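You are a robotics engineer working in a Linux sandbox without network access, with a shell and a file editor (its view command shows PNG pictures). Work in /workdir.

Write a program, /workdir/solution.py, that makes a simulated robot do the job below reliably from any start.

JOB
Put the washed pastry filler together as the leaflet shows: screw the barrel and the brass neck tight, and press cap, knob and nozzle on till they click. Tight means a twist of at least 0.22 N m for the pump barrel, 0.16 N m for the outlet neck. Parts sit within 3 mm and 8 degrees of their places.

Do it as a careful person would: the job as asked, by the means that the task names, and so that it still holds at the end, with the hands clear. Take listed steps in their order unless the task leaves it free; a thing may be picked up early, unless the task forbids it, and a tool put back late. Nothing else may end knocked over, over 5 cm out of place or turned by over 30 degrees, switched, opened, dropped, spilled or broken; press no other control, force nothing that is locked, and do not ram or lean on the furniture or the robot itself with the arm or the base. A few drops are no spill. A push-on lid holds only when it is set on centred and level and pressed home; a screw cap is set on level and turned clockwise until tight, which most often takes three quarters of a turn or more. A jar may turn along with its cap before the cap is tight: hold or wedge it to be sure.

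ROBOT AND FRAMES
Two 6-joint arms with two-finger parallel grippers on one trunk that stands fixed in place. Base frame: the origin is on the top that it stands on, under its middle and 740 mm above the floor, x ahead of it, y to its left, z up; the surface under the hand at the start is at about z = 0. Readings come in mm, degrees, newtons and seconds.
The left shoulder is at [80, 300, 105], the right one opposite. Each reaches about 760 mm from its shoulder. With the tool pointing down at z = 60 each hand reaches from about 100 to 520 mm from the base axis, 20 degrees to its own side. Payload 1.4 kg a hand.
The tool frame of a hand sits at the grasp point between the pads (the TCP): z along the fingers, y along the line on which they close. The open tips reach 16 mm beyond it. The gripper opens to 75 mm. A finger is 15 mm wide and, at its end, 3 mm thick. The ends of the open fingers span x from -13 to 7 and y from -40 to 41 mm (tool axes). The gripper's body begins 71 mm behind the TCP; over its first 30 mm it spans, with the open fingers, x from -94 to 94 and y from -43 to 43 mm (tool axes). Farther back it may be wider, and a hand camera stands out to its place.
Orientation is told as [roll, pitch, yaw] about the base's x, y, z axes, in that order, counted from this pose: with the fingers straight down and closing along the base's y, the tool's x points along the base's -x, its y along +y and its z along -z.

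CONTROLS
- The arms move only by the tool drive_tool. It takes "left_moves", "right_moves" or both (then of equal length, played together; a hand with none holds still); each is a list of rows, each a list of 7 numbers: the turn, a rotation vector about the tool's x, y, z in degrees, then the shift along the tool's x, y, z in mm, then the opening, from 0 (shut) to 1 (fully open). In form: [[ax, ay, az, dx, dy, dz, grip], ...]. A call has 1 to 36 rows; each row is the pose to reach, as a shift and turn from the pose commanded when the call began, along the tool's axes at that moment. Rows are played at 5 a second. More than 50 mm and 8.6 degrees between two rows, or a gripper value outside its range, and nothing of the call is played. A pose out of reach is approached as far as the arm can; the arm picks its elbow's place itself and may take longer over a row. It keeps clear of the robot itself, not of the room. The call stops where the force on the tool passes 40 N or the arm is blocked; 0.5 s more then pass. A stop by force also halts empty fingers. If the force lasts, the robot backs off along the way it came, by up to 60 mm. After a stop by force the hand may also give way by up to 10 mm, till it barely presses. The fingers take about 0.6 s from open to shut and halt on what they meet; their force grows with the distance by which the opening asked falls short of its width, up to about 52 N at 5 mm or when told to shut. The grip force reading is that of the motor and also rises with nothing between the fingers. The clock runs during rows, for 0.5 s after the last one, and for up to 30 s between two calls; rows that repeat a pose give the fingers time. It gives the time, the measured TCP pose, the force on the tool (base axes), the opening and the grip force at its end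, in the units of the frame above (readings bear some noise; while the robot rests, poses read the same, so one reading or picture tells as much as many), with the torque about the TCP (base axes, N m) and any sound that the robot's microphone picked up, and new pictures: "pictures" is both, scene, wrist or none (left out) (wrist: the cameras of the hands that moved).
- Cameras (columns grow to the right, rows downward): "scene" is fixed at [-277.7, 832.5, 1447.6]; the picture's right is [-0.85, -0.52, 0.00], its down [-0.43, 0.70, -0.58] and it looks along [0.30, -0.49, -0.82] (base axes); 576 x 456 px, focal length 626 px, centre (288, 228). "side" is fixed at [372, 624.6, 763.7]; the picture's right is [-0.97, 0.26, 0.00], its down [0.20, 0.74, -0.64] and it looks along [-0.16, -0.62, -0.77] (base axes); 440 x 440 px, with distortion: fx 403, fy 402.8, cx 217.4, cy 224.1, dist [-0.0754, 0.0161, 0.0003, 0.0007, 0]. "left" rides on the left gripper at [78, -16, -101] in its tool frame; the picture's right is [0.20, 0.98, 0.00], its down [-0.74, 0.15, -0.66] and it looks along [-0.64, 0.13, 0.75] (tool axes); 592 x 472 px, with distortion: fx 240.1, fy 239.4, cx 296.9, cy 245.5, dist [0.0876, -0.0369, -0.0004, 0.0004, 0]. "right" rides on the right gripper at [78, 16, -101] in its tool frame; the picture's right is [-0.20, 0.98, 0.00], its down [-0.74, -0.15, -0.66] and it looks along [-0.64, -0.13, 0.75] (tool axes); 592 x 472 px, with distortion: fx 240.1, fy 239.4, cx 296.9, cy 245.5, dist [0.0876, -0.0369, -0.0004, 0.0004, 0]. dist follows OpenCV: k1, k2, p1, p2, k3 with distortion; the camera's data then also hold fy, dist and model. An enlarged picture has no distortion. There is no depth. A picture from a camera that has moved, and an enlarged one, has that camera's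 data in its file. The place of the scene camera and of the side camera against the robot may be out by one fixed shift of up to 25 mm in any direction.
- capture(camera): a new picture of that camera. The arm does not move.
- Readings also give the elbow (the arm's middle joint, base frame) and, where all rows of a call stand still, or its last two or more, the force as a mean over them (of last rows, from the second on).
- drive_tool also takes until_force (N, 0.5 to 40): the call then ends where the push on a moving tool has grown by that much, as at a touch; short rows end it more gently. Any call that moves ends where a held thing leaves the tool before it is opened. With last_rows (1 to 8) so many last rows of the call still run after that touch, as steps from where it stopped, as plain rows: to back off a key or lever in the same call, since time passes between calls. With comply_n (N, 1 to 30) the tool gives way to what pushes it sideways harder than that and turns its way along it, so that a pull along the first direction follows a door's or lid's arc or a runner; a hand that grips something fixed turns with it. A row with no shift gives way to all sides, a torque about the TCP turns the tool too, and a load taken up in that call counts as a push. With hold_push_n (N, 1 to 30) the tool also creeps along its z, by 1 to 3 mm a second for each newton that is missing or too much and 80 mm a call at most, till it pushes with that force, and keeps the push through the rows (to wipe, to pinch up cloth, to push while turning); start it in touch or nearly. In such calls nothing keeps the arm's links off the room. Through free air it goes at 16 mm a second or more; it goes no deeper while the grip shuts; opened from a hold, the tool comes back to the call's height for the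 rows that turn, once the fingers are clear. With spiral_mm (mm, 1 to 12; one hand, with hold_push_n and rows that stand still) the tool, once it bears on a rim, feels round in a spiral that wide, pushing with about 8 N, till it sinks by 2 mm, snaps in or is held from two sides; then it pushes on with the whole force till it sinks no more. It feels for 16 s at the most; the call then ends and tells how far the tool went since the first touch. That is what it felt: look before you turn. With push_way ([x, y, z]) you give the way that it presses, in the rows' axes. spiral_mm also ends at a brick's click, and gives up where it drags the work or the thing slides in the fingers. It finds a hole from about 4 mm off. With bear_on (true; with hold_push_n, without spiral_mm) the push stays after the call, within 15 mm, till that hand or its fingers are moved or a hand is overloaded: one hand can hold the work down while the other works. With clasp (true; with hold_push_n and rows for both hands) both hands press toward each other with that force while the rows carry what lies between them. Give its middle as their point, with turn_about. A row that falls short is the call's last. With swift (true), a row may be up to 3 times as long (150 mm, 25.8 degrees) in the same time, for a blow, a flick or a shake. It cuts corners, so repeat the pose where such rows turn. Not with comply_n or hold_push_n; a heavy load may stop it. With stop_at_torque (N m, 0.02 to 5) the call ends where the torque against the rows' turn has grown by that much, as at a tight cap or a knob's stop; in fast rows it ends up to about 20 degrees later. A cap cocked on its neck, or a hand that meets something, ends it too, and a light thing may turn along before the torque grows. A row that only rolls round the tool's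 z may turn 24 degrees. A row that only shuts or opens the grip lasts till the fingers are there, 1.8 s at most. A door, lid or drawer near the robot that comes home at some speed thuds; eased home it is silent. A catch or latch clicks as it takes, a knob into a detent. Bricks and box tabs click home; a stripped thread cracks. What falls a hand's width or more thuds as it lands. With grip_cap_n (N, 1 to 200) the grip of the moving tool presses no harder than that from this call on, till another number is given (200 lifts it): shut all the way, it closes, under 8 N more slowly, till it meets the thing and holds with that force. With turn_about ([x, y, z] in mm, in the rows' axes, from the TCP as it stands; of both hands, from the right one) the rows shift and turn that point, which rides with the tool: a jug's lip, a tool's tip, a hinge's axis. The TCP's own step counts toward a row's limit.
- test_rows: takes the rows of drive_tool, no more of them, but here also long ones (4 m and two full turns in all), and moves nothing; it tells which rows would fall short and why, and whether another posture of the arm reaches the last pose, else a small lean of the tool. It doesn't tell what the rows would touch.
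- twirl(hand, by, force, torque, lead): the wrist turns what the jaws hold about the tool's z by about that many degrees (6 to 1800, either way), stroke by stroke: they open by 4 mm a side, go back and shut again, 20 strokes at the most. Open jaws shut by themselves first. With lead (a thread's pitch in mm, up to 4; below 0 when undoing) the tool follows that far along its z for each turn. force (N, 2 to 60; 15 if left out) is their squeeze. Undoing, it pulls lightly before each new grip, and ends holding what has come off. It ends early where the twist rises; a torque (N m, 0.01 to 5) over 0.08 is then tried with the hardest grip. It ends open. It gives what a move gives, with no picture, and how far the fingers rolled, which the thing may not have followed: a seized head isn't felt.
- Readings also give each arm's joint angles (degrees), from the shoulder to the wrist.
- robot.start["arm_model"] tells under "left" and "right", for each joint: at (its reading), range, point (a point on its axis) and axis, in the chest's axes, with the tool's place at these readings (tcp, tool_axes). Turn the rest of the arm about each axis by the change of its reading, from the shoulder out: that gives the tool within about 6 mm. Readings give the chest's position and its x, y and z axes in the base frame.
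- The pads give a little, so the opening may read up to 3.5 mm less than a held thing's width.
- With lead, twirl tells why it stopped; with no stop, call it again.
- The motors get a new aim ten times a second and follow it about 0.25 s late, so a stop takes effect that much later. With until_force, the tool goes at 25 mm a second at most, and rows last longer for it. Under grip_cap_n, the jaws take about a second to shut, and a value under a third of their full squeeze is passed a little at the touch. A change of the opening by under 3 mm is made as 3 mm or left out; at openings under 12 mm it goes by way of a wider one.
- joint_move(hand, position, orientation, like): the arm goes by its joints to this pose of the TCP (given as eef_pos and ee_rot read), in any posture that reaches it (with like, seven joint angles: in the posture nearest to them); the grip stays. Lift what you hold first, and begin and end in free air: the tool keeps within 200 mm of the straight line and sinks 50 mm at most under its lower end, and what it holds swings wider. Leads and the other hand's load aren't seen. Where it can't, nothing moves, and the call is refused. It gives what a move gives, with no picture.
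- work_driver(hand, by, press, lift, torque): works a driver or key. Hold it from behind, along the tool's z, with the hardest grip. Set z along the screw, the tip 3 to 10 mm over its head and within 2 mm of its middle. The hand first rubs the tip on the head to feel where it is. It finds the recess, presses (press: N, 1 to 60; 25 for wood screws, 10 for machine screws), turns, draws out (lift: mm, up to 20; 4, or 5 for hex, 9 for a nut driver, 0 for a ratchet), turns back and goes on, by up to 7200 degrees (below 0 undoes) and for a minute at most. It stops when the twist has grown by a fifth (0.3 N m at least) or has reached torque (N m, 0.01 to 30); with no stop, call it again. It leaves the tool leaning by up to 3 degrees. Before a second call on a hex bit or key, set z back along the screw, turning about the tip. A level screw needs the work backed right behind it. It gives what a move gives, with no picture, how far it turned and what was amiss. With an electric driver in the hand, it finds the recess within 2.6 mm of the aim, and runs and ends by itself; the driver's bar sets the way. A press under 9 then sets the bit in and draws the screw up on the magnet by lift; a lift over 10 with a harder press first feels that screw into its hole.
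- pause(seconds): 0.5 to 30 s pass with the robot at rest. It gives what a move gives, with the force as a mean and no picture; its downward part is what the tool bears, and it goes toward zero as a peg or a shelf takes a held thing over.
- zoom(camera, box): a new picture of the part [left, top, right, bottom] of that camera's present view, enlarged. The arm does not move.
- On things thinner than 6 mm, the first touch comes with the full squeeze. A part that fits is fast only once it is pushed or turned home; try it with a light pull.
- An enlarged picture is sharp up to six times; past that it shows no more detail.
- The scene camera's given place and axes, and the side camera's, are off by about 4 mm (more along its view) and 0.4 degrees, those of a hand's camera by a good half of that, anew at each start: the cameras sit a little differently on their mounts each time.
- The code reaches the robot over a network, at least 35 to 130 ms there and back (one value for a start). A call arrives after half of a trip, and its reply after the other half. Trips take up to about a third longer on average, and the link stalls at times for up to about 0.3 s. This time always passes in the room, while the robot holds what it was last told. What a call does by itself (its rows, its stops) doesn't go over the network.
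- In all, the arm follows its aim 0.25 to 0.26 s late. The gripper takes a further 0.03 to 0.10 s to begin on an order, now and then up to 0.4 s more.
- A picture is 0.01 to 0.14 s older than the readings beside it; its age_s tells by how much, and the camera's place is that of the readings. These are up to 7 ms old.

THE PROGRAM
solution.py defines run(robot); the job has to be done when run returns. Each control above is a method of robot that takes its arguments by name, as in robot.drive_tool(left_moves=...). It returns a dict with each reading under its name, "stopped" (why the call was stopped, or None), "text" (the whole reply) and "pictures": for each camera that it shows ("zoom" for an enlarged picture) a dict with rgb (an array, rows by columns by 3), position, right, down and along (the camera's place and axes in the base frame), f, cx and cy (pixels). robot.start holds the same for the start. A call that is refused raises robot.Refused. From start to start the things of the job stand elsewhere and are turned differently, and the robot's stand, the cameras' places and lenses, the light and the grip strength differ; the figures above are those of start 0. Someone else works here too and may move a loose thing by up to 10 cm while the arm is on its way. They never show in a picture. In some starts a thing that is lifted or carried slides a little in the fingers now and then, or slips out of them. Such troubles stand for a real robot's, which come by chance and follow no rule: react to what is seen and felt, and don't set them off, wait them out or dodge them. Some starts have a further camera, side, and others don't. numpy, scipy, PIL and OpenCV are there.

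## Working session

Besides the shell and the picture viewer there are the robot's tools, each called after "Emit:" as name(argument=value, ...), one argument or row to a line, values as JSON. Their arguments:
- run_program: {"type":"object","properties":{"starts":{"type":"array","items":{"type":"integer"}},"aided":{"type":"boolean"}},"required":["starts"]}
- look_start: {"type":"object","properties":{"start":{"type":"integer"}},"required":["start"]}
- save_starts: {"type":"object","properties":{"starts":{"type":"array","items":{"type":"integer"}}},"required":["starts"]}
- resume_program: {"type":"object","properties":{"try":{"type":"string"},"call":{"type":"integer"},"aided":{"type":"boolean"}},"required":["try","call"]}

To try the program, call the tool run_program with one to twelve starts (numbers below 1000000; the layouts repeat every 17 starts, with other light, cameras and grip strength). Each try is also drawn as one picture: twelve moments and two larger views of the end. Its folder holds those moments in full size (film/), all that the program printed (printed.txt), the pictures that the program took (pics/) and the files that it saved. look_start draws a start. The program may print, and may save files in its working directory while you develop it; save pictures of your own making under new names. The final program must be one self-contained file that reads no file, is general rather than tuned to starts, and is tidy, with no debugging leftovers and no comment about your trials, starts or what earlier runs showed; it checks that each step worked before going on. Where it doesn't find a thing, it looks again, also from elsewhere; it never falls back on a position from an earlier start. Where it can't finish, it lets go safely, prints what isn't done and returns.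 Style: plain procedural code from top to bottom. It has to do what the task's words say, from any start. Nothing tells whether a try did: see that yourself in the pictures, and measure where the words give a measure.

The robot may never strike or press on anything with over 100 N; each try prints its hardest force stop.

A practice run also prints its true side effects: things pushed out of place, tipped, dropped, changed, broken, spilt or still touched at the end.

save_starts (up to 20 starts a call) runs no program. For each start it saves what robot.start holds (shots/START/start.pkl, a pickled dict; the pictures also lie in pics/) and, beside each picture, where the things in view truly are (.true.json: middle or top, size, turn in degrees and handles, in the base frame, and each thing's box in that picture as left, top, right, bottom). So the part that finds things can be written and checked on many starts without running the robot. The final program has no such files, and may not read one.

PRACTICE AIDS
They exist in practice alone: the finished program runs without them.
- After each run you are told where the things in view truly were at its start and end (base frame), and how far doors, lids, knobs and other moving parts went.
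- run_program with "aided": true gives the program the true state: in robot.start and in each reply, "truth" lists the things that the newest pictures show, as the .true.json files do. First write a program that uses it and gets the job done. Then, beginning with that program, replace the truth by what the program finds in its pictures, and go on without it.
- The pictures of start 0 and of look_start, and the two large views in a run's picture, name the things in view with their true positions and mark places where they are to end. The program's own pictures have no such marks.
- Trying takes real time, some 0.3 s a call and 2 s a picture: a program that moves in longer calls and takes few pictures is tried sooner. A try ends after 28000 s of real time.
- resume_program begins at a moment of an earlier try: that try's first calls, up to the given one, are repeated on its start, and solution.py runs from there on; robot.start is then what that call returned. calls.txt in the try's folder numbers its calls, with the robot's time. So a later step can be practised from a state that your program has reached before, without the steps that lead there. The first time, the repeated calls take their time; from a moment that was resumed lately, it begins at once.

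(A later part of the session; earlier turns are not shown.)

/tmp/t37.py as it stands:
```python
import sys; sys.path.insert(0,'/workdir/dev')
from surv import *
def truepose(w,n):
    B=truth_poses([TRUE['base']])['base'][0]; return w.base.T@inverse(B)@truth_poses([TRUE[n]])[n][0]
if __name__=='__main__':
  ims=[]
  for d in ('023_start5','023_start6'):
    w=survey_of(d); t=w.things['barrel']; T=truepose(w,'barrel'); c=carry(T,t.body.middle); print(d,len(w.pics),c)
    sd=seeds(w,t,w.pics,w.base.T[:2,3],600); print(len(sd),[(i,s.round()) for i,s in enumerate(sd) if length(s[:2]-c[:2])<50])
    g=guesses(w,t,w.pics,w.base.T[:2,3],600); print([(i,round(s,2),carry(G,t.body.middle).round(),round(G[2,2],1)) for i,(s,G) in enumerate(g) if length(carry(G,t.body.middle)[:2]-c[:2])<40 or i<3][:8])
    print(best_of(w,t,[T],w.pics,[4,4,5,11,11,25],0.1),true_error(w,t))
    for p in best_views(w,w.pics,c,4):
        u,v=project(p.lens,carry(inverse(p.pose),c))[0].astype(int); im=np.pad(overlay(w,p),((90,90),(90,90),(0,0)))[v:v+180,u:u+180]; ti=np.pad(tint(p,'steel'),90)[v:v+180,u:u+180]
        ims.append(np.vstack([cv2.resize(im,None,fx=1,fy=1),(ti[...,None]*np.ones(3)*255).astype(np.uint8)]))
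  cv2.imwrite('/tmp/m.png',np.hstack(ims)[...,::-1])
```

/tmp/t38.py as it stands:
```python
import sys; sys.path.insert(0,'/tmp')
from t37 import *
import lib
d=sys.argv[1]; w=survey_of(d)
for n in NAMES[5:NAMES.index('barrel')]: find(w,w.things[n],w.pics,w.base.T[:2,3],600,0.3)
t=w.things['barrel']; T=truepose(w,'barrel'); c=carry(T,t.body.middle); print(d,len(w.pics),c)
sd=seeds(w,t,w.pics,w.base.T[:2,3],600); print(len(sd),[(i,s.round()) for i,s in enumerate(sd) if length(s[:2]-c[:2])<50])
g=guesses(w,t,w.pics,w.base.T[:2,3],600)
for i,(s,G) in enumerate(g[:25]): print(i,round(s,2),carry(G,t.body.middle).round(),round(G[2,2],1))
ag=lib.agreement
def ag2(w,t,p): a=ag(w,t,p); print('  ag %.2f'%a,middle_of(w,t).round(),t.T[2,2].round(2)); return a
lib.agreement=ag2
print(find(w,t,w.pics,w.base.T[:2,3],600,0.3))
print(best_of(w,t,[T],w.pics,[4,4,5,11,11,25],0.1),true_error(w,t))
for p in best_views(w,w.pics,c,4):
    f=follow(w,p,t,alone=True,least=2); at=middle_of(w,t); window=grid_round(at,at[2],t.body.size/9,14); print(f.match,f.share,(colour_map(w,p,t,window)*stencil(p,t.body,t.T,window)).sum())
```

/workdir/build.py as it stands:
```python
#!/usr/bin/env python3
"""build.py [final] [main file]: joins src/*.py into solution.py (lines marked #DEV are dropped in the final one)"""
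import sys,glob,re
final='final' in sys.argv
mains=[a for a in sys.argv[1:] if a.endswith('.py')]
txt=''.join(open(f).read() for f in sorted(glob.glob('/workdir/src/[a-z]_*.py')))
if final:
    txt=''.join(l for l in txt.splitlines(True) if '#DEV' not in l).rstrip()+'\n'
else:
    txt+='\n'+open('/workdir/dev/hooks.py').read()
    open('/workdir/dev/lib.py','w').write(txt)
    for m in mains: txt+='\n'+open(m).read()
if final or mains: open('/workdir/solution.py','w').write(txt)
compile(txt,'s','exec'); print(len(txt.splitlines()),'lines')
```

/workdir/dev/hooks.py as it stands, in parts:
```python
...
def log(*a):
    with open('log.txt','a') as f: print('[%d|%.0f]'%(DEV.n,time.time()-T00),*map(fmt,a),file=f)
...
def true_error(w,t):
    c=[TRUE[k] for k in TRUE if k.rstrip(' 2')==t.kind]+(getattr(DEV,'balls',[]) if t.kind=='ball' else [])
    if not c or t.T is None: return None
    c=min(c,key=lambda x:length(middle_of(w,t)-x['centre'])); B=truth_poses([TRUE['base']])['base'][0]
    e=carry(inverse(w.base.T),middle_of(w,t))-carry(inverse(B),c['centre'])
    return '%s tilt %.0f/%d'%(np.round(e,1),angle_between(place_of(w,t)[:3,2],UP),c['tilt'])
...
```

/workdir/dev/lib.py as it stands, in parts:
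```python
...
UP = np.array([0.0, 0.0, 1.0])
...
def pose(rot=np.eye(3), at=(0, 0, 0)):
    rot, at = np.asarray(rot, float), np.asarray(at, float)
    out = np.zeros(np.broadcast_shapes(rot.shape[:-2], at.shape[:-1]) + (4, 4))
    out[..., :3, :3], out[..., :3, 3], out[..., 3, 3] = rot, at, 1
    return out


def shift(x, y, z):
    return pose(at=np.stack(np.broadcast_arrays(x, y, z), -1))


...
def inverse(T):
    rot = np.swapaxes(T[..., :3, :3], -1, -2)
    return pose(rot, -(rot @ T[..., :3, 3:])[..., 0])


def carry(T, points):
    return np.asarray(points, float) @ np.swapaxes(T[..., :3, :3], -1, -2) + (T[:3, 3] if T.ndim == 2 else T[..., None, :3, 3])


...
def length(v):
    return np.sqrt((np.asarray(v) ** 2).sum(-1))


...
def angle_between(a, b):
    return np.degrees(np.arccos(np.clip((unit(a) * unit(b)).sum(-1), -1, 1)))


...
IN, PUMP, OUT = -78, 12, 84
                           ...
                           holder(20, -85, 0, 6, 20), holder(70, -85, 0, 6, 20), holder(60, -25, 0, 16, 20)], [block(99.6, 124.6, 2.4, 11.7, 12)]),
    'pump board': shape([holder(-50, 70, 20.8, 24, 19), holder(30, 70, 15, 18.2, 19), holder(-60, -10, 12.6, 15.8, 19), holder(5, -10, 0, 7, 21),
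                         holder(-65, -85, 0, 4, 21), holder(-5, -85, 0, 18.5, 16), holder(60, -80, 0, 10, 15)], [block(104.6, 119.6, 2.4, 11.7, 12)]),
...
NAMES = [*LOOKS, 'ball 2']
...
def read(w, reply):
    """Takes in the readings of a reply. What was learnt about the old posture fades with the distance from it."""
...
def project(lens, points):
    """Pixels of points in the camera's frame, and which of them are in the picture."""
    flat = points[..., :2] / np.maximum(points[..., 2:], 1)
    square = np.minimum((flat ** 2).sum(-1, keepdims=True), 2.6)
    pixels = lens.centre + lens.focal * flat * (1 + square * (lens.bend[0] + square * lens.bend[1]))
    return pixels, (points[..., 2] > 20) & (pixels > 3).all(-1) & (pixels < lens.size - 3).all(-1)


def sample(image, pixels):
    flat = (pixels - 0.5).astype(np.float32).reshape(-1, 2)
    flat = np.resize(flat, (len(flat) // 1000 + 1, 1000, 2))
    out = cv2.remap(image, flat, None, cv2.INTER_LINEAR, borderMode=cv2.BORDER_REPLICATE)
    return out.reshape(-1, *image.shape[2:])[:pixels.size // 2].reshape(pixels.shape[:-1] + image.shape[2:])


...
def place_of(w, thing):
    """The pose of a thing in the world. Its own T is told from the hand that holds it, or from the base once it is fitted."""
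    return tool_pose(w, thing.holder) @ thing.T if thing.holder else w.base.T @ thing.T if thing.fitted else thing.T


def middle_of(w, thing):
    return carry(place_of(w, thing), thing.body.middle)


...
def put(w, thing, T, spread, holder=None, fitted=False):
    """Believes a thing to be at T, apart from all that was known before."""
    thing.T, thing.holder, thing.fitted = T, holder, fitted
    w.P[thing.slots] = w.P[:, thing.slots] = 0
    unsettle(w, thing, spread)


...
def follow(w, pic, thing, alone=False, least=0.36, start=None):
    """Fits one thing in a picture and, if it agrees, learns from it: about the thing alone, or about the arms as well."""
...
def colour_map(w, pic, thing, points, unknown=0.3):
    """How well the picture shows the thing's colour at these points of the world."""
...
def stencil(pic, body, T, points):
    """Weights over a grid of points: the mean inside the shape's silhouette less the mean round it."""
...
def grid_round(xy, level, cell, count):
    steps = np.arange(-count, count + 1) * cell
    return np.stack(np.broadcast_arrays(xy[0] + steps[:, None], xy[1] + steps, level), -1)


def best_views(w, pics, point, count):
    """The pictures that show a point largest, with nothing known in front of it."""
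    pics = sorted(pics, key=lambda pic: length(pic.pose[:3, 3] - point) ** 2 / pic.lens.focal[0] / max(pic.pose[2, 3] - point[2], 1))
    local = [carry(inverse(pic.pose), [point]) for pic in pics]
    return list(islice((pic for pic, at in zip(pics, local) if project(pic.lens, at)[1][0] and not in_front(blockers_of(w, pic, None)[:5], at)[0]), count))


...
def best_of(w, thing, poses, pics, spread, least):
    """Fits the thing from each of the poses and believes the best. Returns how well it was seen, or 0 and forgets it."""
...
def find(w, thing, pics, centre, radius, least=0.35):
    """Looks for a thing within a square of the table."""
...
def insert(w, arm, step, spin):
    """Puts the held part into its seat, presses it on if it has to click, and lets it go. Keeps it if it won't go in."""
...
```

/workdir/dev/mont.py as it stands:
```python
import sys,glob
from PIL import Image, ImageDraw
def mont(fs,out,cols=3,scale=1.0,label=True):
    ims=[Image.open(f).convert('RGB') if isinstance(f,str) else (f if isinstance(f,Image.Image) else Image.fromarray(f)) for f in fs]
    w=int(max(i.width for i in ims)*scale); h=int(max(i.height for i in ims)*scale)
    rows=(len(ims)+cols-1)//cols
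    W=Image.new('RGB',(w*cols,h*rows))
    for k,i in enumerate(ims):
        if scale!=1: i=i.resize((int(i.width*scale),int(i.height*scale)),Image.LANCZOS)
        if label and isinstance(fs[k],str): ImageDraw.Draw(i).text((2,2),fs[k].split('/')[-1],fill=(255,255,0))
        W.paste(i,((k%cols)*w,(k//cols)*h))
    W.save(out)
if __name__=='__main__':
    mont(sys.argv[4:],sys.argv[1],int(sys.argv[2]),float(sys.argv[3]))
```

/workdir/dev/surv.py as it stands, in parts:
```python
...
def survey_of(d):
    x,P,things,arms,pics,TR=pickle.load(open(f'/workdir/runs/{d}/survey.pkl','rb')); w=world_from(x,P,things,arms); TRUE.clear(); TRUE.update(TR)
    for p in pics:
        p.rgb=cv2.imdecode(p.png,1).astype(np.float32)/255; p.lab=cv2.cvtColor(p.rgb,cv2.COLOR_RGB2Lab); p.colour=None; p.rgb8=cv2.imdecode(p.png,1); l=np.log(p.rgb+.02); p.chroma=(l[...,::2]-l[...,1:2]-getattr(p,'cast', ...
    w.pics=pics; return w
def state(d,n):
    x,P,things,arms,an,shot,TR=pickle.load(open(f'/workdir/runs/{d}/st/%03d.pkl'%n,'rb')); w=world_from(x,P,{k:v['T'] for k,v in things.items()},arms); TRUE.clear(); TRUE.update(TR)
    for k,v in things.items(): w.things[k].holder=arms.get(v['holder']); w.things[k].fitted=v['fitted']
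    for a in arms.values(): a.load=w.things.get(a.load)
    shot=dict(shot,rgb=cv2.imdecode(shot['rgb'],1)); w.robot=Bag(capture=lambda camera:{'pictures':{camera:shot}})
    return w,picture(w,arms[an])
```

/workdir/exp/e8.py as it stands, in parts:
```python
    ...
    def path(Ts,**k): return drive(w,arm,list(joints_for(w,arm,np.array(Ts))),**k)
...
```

```bash
cd /workdir; export OMP_NUM_THREADS=1 OPENBLAS_NUM_THREADS=1; for h in 45 60; do sed -i "s/^BARREL_RIM = .*/BARREL_RIM = turned([(0, $h), (20.1, $h), (20.1, 75), (0, 75)])/" src/d_see.py; python3 build.py; for s in 5 6; do (python3 /tmp/t38.py 023_start$s > /tmp/o$s.txt; grep " 1.0$" /tmp/o$s.txt | head -4; tail -8 /tmp/o$s.txt | grep -v "  ag") & done; wait; done
```

```text
1792 lines
0 0.42 [ 421. -296.   50.] 1.0
7 0.29 [ 110. -617.   38.] 1.0
8 0.26 [ 420. -299.   50.] 1.0
15 0.26 [ 303. -273.   50.] 1.0
0.4665030645232974
0.46967659217993574 [-0.5 -0.2 -1.8] tilt 2/0
0.5760603382871405 0.5049097211852034 0.17629883
0.5960527140697754 1 0.56833255
2 0.42 [  18. -234.   38.] 1.0
  ag 0.31 [  18. -234.   38.] 1.0
  ag 0.25 [  18. -234.   38.] 1.0
  ag 0.38 [415. -13.  44.] 1.0
0
0.36995268329829645 [ 0.5  0.4 -5.8] tilt 2/0
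0.6367559254431329 1 0.34772828
0.49540894481462566 0.9988565047133462 0.25637215
0.46436150635456697 0.9989733377092946 0.20578289
0.5629799254377842 0.681780069876402 0.20367366
1792 lines
0 0.46 [ 421. -296.   50.] 1.0
1 0.37 [ 115. -603.   38.] 1.0
8 0.27 [ 420. -294.   50.] 1.0
  ag 0.48 [ 422. -296.   48.] 1.0
0.4743074827874695
0.47724546937944795 [-0.5 -0.2 -1.8] tilt 2/0
0.5760603382871405 0.5049097211852034 0.18864767
0.5960527140697754 1 0.58783245
2 0.41 [  18. -234.   38.] 1.0
  ag 0.31 [  18. -234.   38.] 1.0
  ag 0.24 [  18. -234.   38.] 1.0
  ag 0.35 [415. -13.  44.] 1.0
0
0.3489025350839878 [ 0.5  0.4 -5.8] tilt 2/0
0.6367559254431329 1 0.31958187
0.49540894481462566 0.9988565047133462 0.104262725
0.46436150635456697 0.9989733377092946 0.27348447
0.5629799254377842 0.681780069876402 0.06895113
```

```bash
cd /workdir; export OMP_NUM_THREADS=1 OPENBLAS_NUM_THREADS=1; sed -i "s/^BARREL_RIM = .*/BARREL_RIM = turned([(0, 45), (20.1, 45), (20.1, 75), (0, 75)])/" src/d_see.py; python3 build.py; cat > /tmp/t39.py <<'E'
import sys; sys.path.insert(0,'/tmp')
from t37 import *
import lib
def parts(w,t,pics):
    o=[]
    for p in pics:
        f=follow(w,p,t,alone=True,least=2)
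        if f and f.share>.35:
            at=middle_of(w,t); window=grid_round(at,at[2],t.body.size/9,14); o.append((f.match,(colour_map(w,p,t,window)*stencil(p,t.body,t.T,window)).sum()))
    return len(o),np.mean(o,0) if o else 0
bo=lib.best_of
for d in sys.argv[1:]:
  w=survey_of(d); lib.best_of=bo; leaflet=w.things['leaflet']; guess=leaflet.T
  if not best_of(w, leaflet, [guess @ shift(x, 0, 0) for x in (0, -45, 45, -90, 90)], w.pics, [18, 12, 0.1, 0.05, 0.05, 2], 0.3): put(w, leaflet, guess, [0] * 6); print('no leaflet')
  for n in NAMES[5:NAMES.index('barrel')]: find(w,w.things[n],w.pics,w.base.T[:2,3],600,0.3)
  t=w.things['barrel']; c=carry(truepose(w,'barrel'),t.body.middle); print(d,c.round())
  def b2(w,t,poses,pics,sp,least):
    last=None
    for T in poses+[w.things['pump board'].T@shift(-50,70,12.5)]:
        s=bo(w,t,[T],pics,sp,0.01)
        if s>.22 and (last is None or length(middle_of(w,t)-last)>3): last=middle_of(w,t); print('  %.2f'%s,'TRUE' if length(last-c)<12 else '    ',last.round(),t.T[2,2].round(1),*parts(w,t,best_views(w,pics,last,4)))
  lib.best_of=b2; find(w,t,w.pics,w.base.T[:2,3],600,0.3)
E
python3 /tmp/t39.py 023_start5 023_start0 023_start2 > /tmp/o1.txt & python3 /tmp/t39.py 023_start6 023_start1 023_start4; wait; cat /tmp/o1.txt
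```

```text
1792 lines
023_start6 [ 422. -296.   50.]
  0.47 TRUE [ 422. -296.   48.] 1.0 3 [0.55 0.31]
023_start1 [381.  73.  20.]
  0.58 TRUE [381.  73.  20.] -0.0 4 [0.6  0.58]
  0.31 TRUE [379.  70.  22.] 0.1 3 [0.23 0.44]
  0.31 TRUE [383.  69.  17.] 0.1 4 [0.25 0.37]
  0.32      [364.  74.  36.] 1.0 3 [0.32 0.35]
  0.25      [385. -89.  29.] -0.0 4 [0.24 0.3 ]
  0.23      [386. -81.  32.] -0.3 4 [0.24 0.27]
  0.22      [388. -85.  34.] -0.0 4 [0.22 0.24]
  0.35 TRUE [379.  71.  29.] 0.0 4 [0.34 0.45]
023_start4 [ 399. -244.   31.]
  0.64 TRUE [ 402. -249.   28.] -0.0 4 [0.62 0.87]
  0.32      [  -2. -346.   38.] 1.0 1 [0.12 0.61]
  0.28 TRUE [ 401. -242.   32.] 0.0 4 [0.19 0.39]
  0.24      [ -26. -346.   20.] 0.0 1 [0.1  0.46]
023_start5 [414. -12.  50.]
  0.25      [  18. -234.   38.] 1.0 1 [0.1  0.47]
  0.26      [ -10. -228.   19.] -0.0 1 [0.31 0.35]
  0.38 TRUE [415. -12.  44.] 1.0 4 [0.6  0.27]
023_start0 [ 476. -164.   20.]
  0.50 TRUE [ 475. -165.   21.] 0.0 2 [0.53 0.57]
  0.28 TRUE [ 468. -171.   17.] -0.1 3 [0.31 0.28]
  0.25      [ 294. -181.   35.] -0.2 4 [0.19 0.29]
  0.23      [ 464. -166.   23.] -0.1 3 [0.25 0.27]
  0.47 TRUE [ 475. -166.   22.] -0.1 2 [0.49 0.56]
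  0.23      [ 461. -168.   24.] 0.1 2 [0.29 0.24]
023_start2 [ 461. -310.   32.]
  0.53 TRUE [ 462. -311.   31.] -0.0 4 [0.53 0.63]
  0.36 TRUE [ 464. -315.   32.] 0.1 4 [0.28 0.5 ]
  0.31 TRUE [ 462. -318.   33.] -0.1 4 [0.23 0.44]
  0.44 TRUE [ 461. -308.   32.] -0.0 4 [0.45 0.6 ]
  0.25      [ 446. -299.   32.] 0.0 3 [0.27 0.28]
  0.52 TRUE [ 462. -310.   32.] -0.1 4 [0.52 0.63]
  0.35 TRUE [ 465. -316.   32.] -0.1 4 [0.25 0.47]
```

```bash
cd /workdir; export OMP_NUM_THREADS=1 OPENBLAS_NUM_THREADS=1; for s in 0 1 2 4 5 6; do grep -B1 "DONE ball" runs/023_start$s/log.txt | grep see | cut -c1-120; ls runs/023_start$s/ov | grep empty; done; cat > /tmp/t40.py <<'E'
import sys,re; sys.path.insert(0,'/workdir/dev')
from surv import *
rows=[]
for s in (0,1,2,4,5,6):
    d='023_start%d'%s; L=open(f'/workdir/runs/{d}/log.txt').read().splitlines(); col=[]
    ns=[int(re.match(r'\[(\d+)',L[i-1]).group(1)) for i,l in enumerate(L) if 'DONE ball' in l]+[int(os.path.basename(glob.glob(f'/workdir/runs/{d}/ov/*empty*')[0])[:3])]
    for n,x in zip(ns,(IN,OUT,OUT)):
        w,p=state(d,n); 
        for t in (w.base,): follow(w,p,t)
        u,v=project(p.lens,carry(inverse(p.pose),carry(w.base.T,[x,0,35])))[0].astype(int); col.append(cv2.resize(p.rgb8[v-55:v+55,u-55:u+55],None,fx=2.1,fy=2.1,interpolation=cv2.INTER_CUBIC))
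    rows.append(np.vstack(col))
cv2.imwrite('/tmp/m.png',np.hstack(rows)[...,::-1])
E
python3 /tmp/t40.py
```

```text
[94|273]   see ball (0.16 1 0.36 [0.25 -0.14 0.66 0.01 0.00 -0.01]) 1 [-0.  0.  0.] tilt 0/46
[135|393]   see ball 2 (0.29 1 0.35 [-0.32 0.08 0.29 -0.02 0.02 0.00]) 2 [-0.   0.2  0.3] tilt 0/4
097_empty.jpg
[86|246]   see ball (0.32 1 0.53 [0.26 0.31 0.54 0.02 -0.03 -0.01]) 2 [-0.1  0.3  0.6] tilt 0/18
[131|358]   see ball 2 (0.36 1 0.22 [-0.20 -0.15 0.40 -0.01 -0.03 0.01]) 1 [-0.1  0.2  0.4] tilt 0/15
088_empty.jpg
[99|300]   see ball (0.31 1 0.50 [-0.32 -0.20 0.65 -0.00 0.05 -0.01]) 1 [-0.1  0.3  0.7] tilt 0/4
[134|405]   see ball 2 (0.20 1 0.13 [-0.17 0.09 0.30 -0.00 0.01 0.00]) 1 [-0.   0.   0.1] tilt 0/39
101_empty.jpg
[94|293]   see ball (0.30 1 0.38 [0.30 0.14 0.52 -0.01 -0.02 -0.01]) 2 [-0.   0.2  0.6] tilt 0/14
[131|405]   see ball 2 (0.23 1 0.31 [-0.20 0.24 0.34 0.01 0.02 0.00]) 2 [-0.   0.   0.2] tilt 0/14
097_empty.jpg
[90|264]   see ball (0.22 1 0.34 [0.15 0.27 0.56 0.03 -0.03 -0.01]) 1 [-0.  0.  0.] tilt 0/56
[158|454]   see ball 2 (0.27 1 0.59 [0.33 0.15 0.91 -0.01 0.01 0.01]) 2 [-0.   0.   0.1] tilt 0/51
092_empty.jpg
[93|252]   see ball (0.24 1 0.28 [-0.00 -0.29 0.32 -0.01 -0.04 -0.01]) 1 [0.  0.  0.1] tilt 0/25
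[132|360]   see ball 2 (0.23 1 0.17 [0.21 -0.07 0.22 0.00 -0.01 0.00]) 2 [0.  0.  0.1] tilt 0/12
096_empty.jpg
```

View /tmp/m.png

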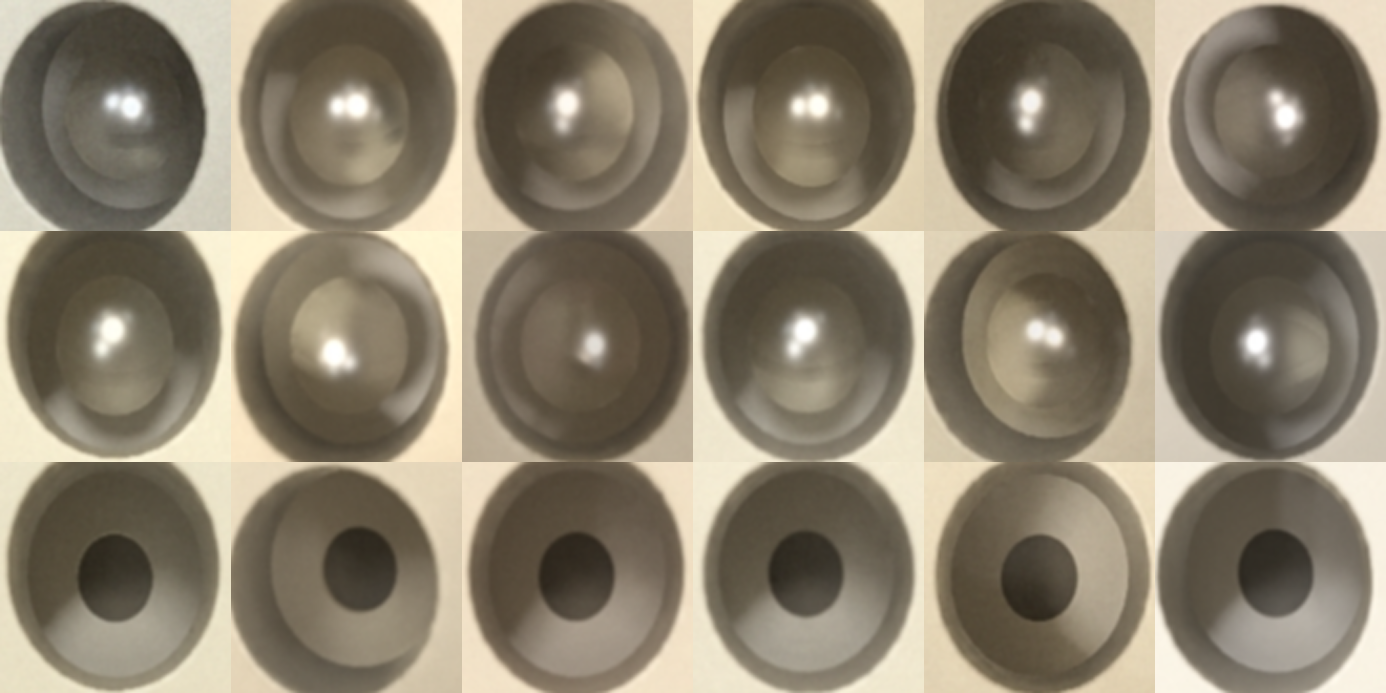

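```bash
cd /workdir; export OMP_NUM_THREADS=1 OPENBLAS_NUM_THREADS=1; grep -h "SLIP\|STOP\|HEARD" runs/023_*/log.txt | cut -c1-120 | sed 's/^[^ ]* //' | sort | uniq -c | sort -rn | head; sed -n '/DONE gasket/,$p' runs/023_start1/log.txt | grep -v "reach\|CP\|  see\|turn False False" | cut -c1-130
```

```text
      3 HEARD snap
      1 STOP drive_tool stopped in row 9 (left hand): the torque grew by the amount asked; the commanded pose is now 
      1 STOP drive_tool stopped in row 5 (left hand): the torque grew by the amount asked; the commanded pose is now 
      1 STOP drive_tool stopped in row 4 (right hand): the force on the tool changed by as much as was asked; the comm
      1 STOP drive_tool stopped in row 2 (right hand): the force on the tool passed its limit at 49 N (the readings ar
      1 STOP drive_tool stopped in row 2 (right hand): the force on the tool changed by as much as was asked; the com
[199|557] DONE gasket
[203|568] ribs 3.45
[203|568] inspect barrel 0 0.62 [-0.4  0.1  0.1] tilt 91/90
[203|583] plan barrel left lean -90 G [-11.0 0.0 49.0] first 20.31 last inf onward 38.46 48
[216|627]   close barrel [-1.2 0.5 -1.1 -0.0 -0.3 0.1]
[217|633]   gap 38.90 40
[219|641]   set down [190.0 257.5 20.1] 0 38.22
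[232|682] ribs 3.21
[232|682] inspect barrel 0 0.48 [-0.1 -0.7  1.3] tilt 89/90
[232|683] plan barrel left lean -58 G [-3.1 0.0 50.7] first 8.88 last 8.60 onward 8.60 0
[241|700]   close barrel [-0.45 0.03 0.37 0.15 0.03 0.33]
[242|703]   gap 38.20 40
[247|723]   over seat [-0.4 1.3 -1.9 0.0 0.1 0.4]
[249|727]   over seat [-0.83 -0.26 -0.81 -0.23 0.80 0.09]
[255|739]   depth 4.68 [-8.2 3.4 10.1] [0.05 -0.36 -0.05 0.44 -0.09 0.11]
[256|742]   down 45.07 [-6.4 3.6 1.3]
[260|751]   true 45.05 [345 203  83] yaw 87 tilt 0 (45.00 120.00)
[260|752] stroke left 0.00 150 [0.9 -0.5 53.0]
[297|1036] STOP drive_tool stopped in row 9 (left hand): the torque grew by the amount asked; the commanded pose is now the measur
[297|1036]   turn True False 38.70 [3.0 0.5 2.6] [-0.35 -0.25 -0.15] [-0.11 -0.14 0.17 -0.23 -0.02 0.47]
[303|1054]   turn False True 39.70 [-7.4 1.8 -1.2] [-0.33 -0.34 0.68] [-0.2 0.6 -0.6 -0.9 -0.4 5.7]
[309|1065]   true 39.27 [345 203  76] yaw 77 tilt 0 (39.00 114.00)
[309|1065] DONE barrel
[313|1077] inspect neck 0 0.56 [ 0.2  0.4 -0.2] tilt 91/90
[313|1084] plan neck left lean 90 G [7.0 0.0 24.0] first 9.91 last inf onward 41.45 48
[323|1109]   close neck [-0.8 -0.4 1.2 0.2 -0.1 -0.3]
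[324|1111]   gap 29.10 32.00
[326|1116]   set down [130.0 -82.5 16.0] 0 41.57
[340|1156] inspect neck 0 0.51 [ 3.3 -3.5 -1.9] tilt 90/90
[340|1157] plan neck left lean 44 G [6.9 0.0 31.6] first 11.66 last 9.76 onward 9.76 0
[351|1183]   close neck [0.54 -0.50 -0.33 0.31 -0.30 0.28]
[352|1185]   gap 29.30 32.00
[360|1208]   over seat [-0.4 1.9 -1.8 0.7 -0.4 -0.2]
[363|1214]   over seat [0.13 -0.43 0.44 -0.28 -0.34 -0.07]
[369|1227]   depth 3.74 [-1.8 -0.9 5.9] [-0.13 -0.04 0.02 -0.02 -0.17 -0.19]
[370|1231]   down 46.04 [-0.6 -1.7 2.5]
[374|1243]   true 46.39 [345 131  68] yaw -121 tilt 0 (45.00 90.00)
[374|1243] stroke left 0.00 150 [0.3 -1.0 34.0]
[414|1500] STOP drive_tool stopped in row 5 (left hand): the torque grew by the amount asked; the commanded pose is now the measur
[414|1500]   turn True False 31.20 [1.3 -0.7 0.3] [0.02 0.09 -0.17] [-0.09 -0.14 0.17 -0.30 0.18 0.47]
[423|1528]   turn False True 29.30 [-5.2 4.1 -1.5] [-0.12 -0.04 0.66] [-0.3 0.3 -0.6 -0.2 -0.1 5.5]
[429|1540]   true 39.34 [345 131  62] yaw -122 tilt 0 (39.00 84.00)
[429|1540] DONE neck
[434|1558] inspect piston 0 0.65 [-0.3  1.5 -0.9] tilt 0/0
[434|1559] plan piston left lean -37 G [-2.6 0.0 103.8] first 15.78 last 6.42 onward 6.42 0
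[446|1586]   close piston [-1.2 -0.2 -0.4 0.0 -0.3 0.1]
[447|1588]   gap 8.80 10
[453|1604]   over seat [-1.3 -0.1 0.1 0.2 0.6 -0.2]
[456|1610]   over seat [0.0 1.9 -0.6 0.3 0.2 0.1]
[462|1623]   depth 6.60 [0.8 -0.2 1.4] [0.03 -0.08 -0.01 -0.05 0.08 -0.08]
[463|1638]   down 40.97 [2.0 -0.4 3.0]
[467|1647]   true 40.15 [344 203  96] yaw 1 tilt 0 (39.00 154.00)
[467|1647] DONE piston
[473|1666] inspect cap 0 0.67 [ 1.6 -0.9 -0.8] tilt 0/0
[473|1667] plan cap left lean 10 G [0.9 0.0 19.0] first 27.63 last 7.37 onward 7.37 0
[488|1694]   close cap [0.8 1.2 0.3 -0.4 0.3 0.4]
[489|1696]   gap 47.50 49
[495|1711]   over seat [0.69 -0.67 0.10 0.09 0.02 0.38]
[497|1715]   over seat [-0.9 0.5 -1.7 0.4 0.1 0.1]
[503|1726]   depth 6.12 [3.7 -0.9 1.1] [-0.03 0.03 -0.03 0.04 -0.02 0.14]
[504|1731]   down 105.87 [0.1 -0.3 1.8]
[505|1736] HEARD snap
[505|1736]   press 10 [0.3 0.9 12.4] [-0.3 0.3 -1.0]
[510|1748]   true 104.70 [345 203 112] yaw 154 tilt 0 (104.00 120.00)
[510|1748] DONE cap
[515|1761] inspect knob 0 0.82 [ 0.8  0.2 -0.2] tilt 0/0
[515|1761] plan knob left lean -20 G [-4.7 0.0 23.0] first 10.62 last 4.58 onward 4.58 0
[523|1781]   close knob [-0.61 -0.10 0.28 0.13 -0.12 -0.01]
[524|1784]   gap 30.70 32.00
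[529|1800]   over seat [-0.46 0.78 0.85 0.06 -0.19 0.12]
[532|1806]   over seat [0.1 0.5 -1.2 0.2 -0.1 0.2]
[536|1819]   depth 8.48 [3.9 -2.0 2.8] [-0.15 -0.26 0.27 -0.20 -0.11 -0.01]
[537|1823]   down 142.63 [1.8 -1.6 7.4]
[538|1828] HEARD snap
[538|1828]   press 10 [-0.6 0.1 18.2] [-0.6 0.8 -1.3]
[543|1840]   true 142.50 [344 203 154] yaw 29 tilt 0 (142.00 167.00)
[543|1840] DONE knob
[548|1853] inspect nozzle 0 0.87 [-0.1 -0.1  0.5] tilt 100/101
[548|1854] plan nozzle right lean 51 G [7.9 0.0 19.7] first 14.10 last 18.86 onward 18.86 0
[557|1876]   close nozzle [0.27 0.36 0.39 -0.19 -0.24 -0.15]
[558|1878]   gap 20.80 23.00
[563|1899]   over seat [-1.8 1.6 -2.8 -0.3 0.0 0.2]
[565|1904]   over seat [0.3 -1.2 -2.2 -0.7 -0.1 0.1]
[571|1926]   depth 2.75 [-1.0 5.6 3.8] [0.17 0.12 -0.18 0.01 0.14 -0.03]
[572|1930]   down 80.67 [-3.2 -1.0 4.2]
[573|1934]   press 10 [-4.4 -1.8 9.5] [-0.3 -1.5 1.6]
[574|1939] HEARD snap
[574|1939]   press 18 [-4.6 4.8 15.6] [-0.7 -2.8 -3.1]
[580|1968]   true 73.35 [345 131 100] yaw 149 tilt 1 (72.00 127.00)
[580|1968] DONE nozzle
[585|1984] inspect collar 0 0.84 [ 0.3  1.4 -0.6] tilt 0/0
[585|1985] plan collar left lean 0 G [-1.0 0.0 18.0] first 20.36 last 6.97 onward 6.97 0
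[594|2011]   close collar [-0.22 0.40 0.34 0.07 -0.12 -0.22]
[595|2014]   gap 53.10 54
[601|2031]   over seat [-0.1 -0.5 -1.7 -0.5 -0.3 0.1]
[603|2034]   over seat [0.5 -0.2 -1.9 -0.4 -0.5 -0.1]
[608|2044]   depth 8.26 [1.4 -0.6 1.3] [-0.04 0.06 -0.02 0.02 0.04 -0.13]
[609|2051]   down 73.75 [0.1 -0.3 1.4]
[613|2058]   true 72.52 [344 131  79] yaw -136 tilt 0 (72.00 85.00)
[613|2058] DONE collar
[617|2071] inspect hopper 0 0.63 [-0.2  0.4 -0.2] tilt 0/0
[617|2071] plan hopper left lean -30 G [-2.4 36.2 79.1] first 8.22 last 4.85 onward 4.85 0
[626|2089]   close hopper [0.5 0.1 1.3 -0.1 0.0 0.0]
[627|2092]   gap 4.50 3.30
[633|2107]   over seat [-0.43 -0.06 0.61 -0.07 -0.48 -0.04]
[635|2111]   over seat [-0.65 -0.47 0.53 0.10 -0.22 -0.21]
[638|2120]   depth 8.06 [0.0 -0.5 1.0] [0.02 -0.05 -0.05 0.12 0.02 0.07]
[639|2123]   down 39.34 [-1.2 1.7 3.9]
[643|2133]   true 39.27 [345 293  83] yaw -113 tilt 0 (39.00 127.00)
[643|2133] DONE hopper
[647|2146] inspect cover 0 0.85 [-1.2  1.6 -3.3] tilt 0/0
[647|2146] plan cover left lean -10 G [-2.9 0.0 31.7] first 13.56 last 3.76 onward 3.76 0
[658|2164]   close cover [-1.0 0.4 1.0 0.1 -0.2 0.1]
[659|2166]   gap 16.60 18
[665|2182]   over seat [1.0 0.7 1.7 0.2 -0.4 0.1]
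[668|2188]   over seat [-0.12 0.17 -0.08 0.03 -0.10 0.20]
[672|2198]   depth 6.51 [3.5 -0.3 0.7] [0.07 0.03 -0.02 0.03 0.03 0.05]
[673|2203]   down 120.71 [-1.9 1.6 -2.9]
[677|2212]   true 119.54 [344 292 135] yaw 102 tilt 0 (120.00 150.00)
[677|2212] DONE cover
[678|2216] END 0
```

```bash
cd /workdir; export OMP_NUM_THREADS=1 OPENBLAS_NUM_THREADS=1; cat > /tmp/t41.py <<'E'
import sys,re; sys.path.insert(0,'/workdir/dev')
from surv import *
def ratio(w,pic,x,dx=0,dy=0):
    points=grid_round((x+dx,dy),22,1,8).reshape(-1,3); r=length(points[:,:2]-(x+dx,dy))
    light=sample(pic.lab,project(pic.lens,carry(inverse(pic.pose)@w.base.T,points))[0])[:,0]
    return light[r<3].mean()/np.median(light[(r>5.5)&(r<8)])
for s in (0,1,2,4,5,6):
    d='023_start%d'%s; L=open(f'/workdir/runs/{d}/log.txt').read().splitlines(); col=[]
    ns=[int(re.match(r'\[(\d+)',L[i-1]).group(1)) for i,l in enumerate(L) if 'DONE ball' in l]+[int(os.path.basename(glob.glob(f'/workdir/runs/{d}/ov/*empty*')[0])[:3])]
    for n,x in zip(ns,(IN,OUT,OUT)):
        w,p=state(d,n); follow(w,p,w.base); v=[ratio(w,p,x,a,b) for a,b in ((0,0),(2,0),(-2,0),(0,2),(0,-2))]
        print('%.2f (%.2f-%.2f) sl%.0f'%(v[0],min(v),max(v),angle_between(p.pose[:3,3]-carry(w.base.T,[x,0,22]),UP)),end=' | ')
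    print()
print()
for d,n in (('023_start0',196),('023_start6',196),('023_start1',199),('023_start5',217)):
    for sp in ([.5,.5,2,1,1,5],[1.5,1.5,4,14,14,5],[2,2,6,20,20,5]):
        w,p=state(d,n); t=w.things['gasket']; put(w,t,t.T,sp,fitted=True); follow(w,p,w.base); f=follow(w,p,t,least=.27); print('%.2f'%f.match,'z %.1f'%place_of(w,t)[2,3],true_error(w,t),end=' | ')
    print()
E
python3 /tmp/t41.py
```

```text
2.02 (1.48-2.11) sl7 | 1.66 (1.27-1.95) sl2 | 0.60 (0.57-0.72) sl1 | 
1.72 (1.30-1.83) sl1 | 1.35 (1.10-1.53) sl4 | 0.49 (0.49-0.58) sl8 | 
1.76 (1.30-1.98) sl4 | 1.41 (1.19-1.62) sl1 | 0.53 (0.53-0.62) sl1 | 
1.80 (1.35-1.97) sl2 | 1.82 (1.27-2.02) sl1 | 0.56 (0.56-0.65) sl1 | 
1.92 (1.37-2.26) sl3 | 1.62 (1.35-1.69) sl6 | 0.57 (0.57-0.70) sl1 | 
1.92 (1.39-2.26) sl4 | 1.87 (1.37-2.03) sl2 | 0.53 (0.53-0.71) sl3 | 

0.44 z 39.2 [-1.2  0.9 -2.2] tilt 0/22 | 0.50 z 41.5 [-1.   0.8  0. ] tilt 10/22 | 0.49 z 40.6 [-1.1  0.8 -0.8] tilt 7/22 | 
0.09 z 34.0 [ -3.    0.  -10.4] tilt 0/34 | 0.23 z 34.0 [ -3.    0.  -10.4] tilt 0/34 | 0.19 z 34.0 [ -3.    0.  -10.4] tilt 0/34 | 
0.28 z 36.0 [ 0.4  1.3 -6.4] tilt 0/25 | 0.23 z 34.0 [ 1.   2.  -8.4] tilt 0/25 | 0.17 z 34.0 [ 1.   2.  -8.4] tilt 0/25 | 
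0.72 z 34.7 [0.2 0.3 0.3] tilt 0/0 | 0.72 z 34.7 [0.3 0.4 0.4] tilt 1/0 | 0.72 z 34.8 [0.3 0.4 0.4] tilt 1/0 | 
```

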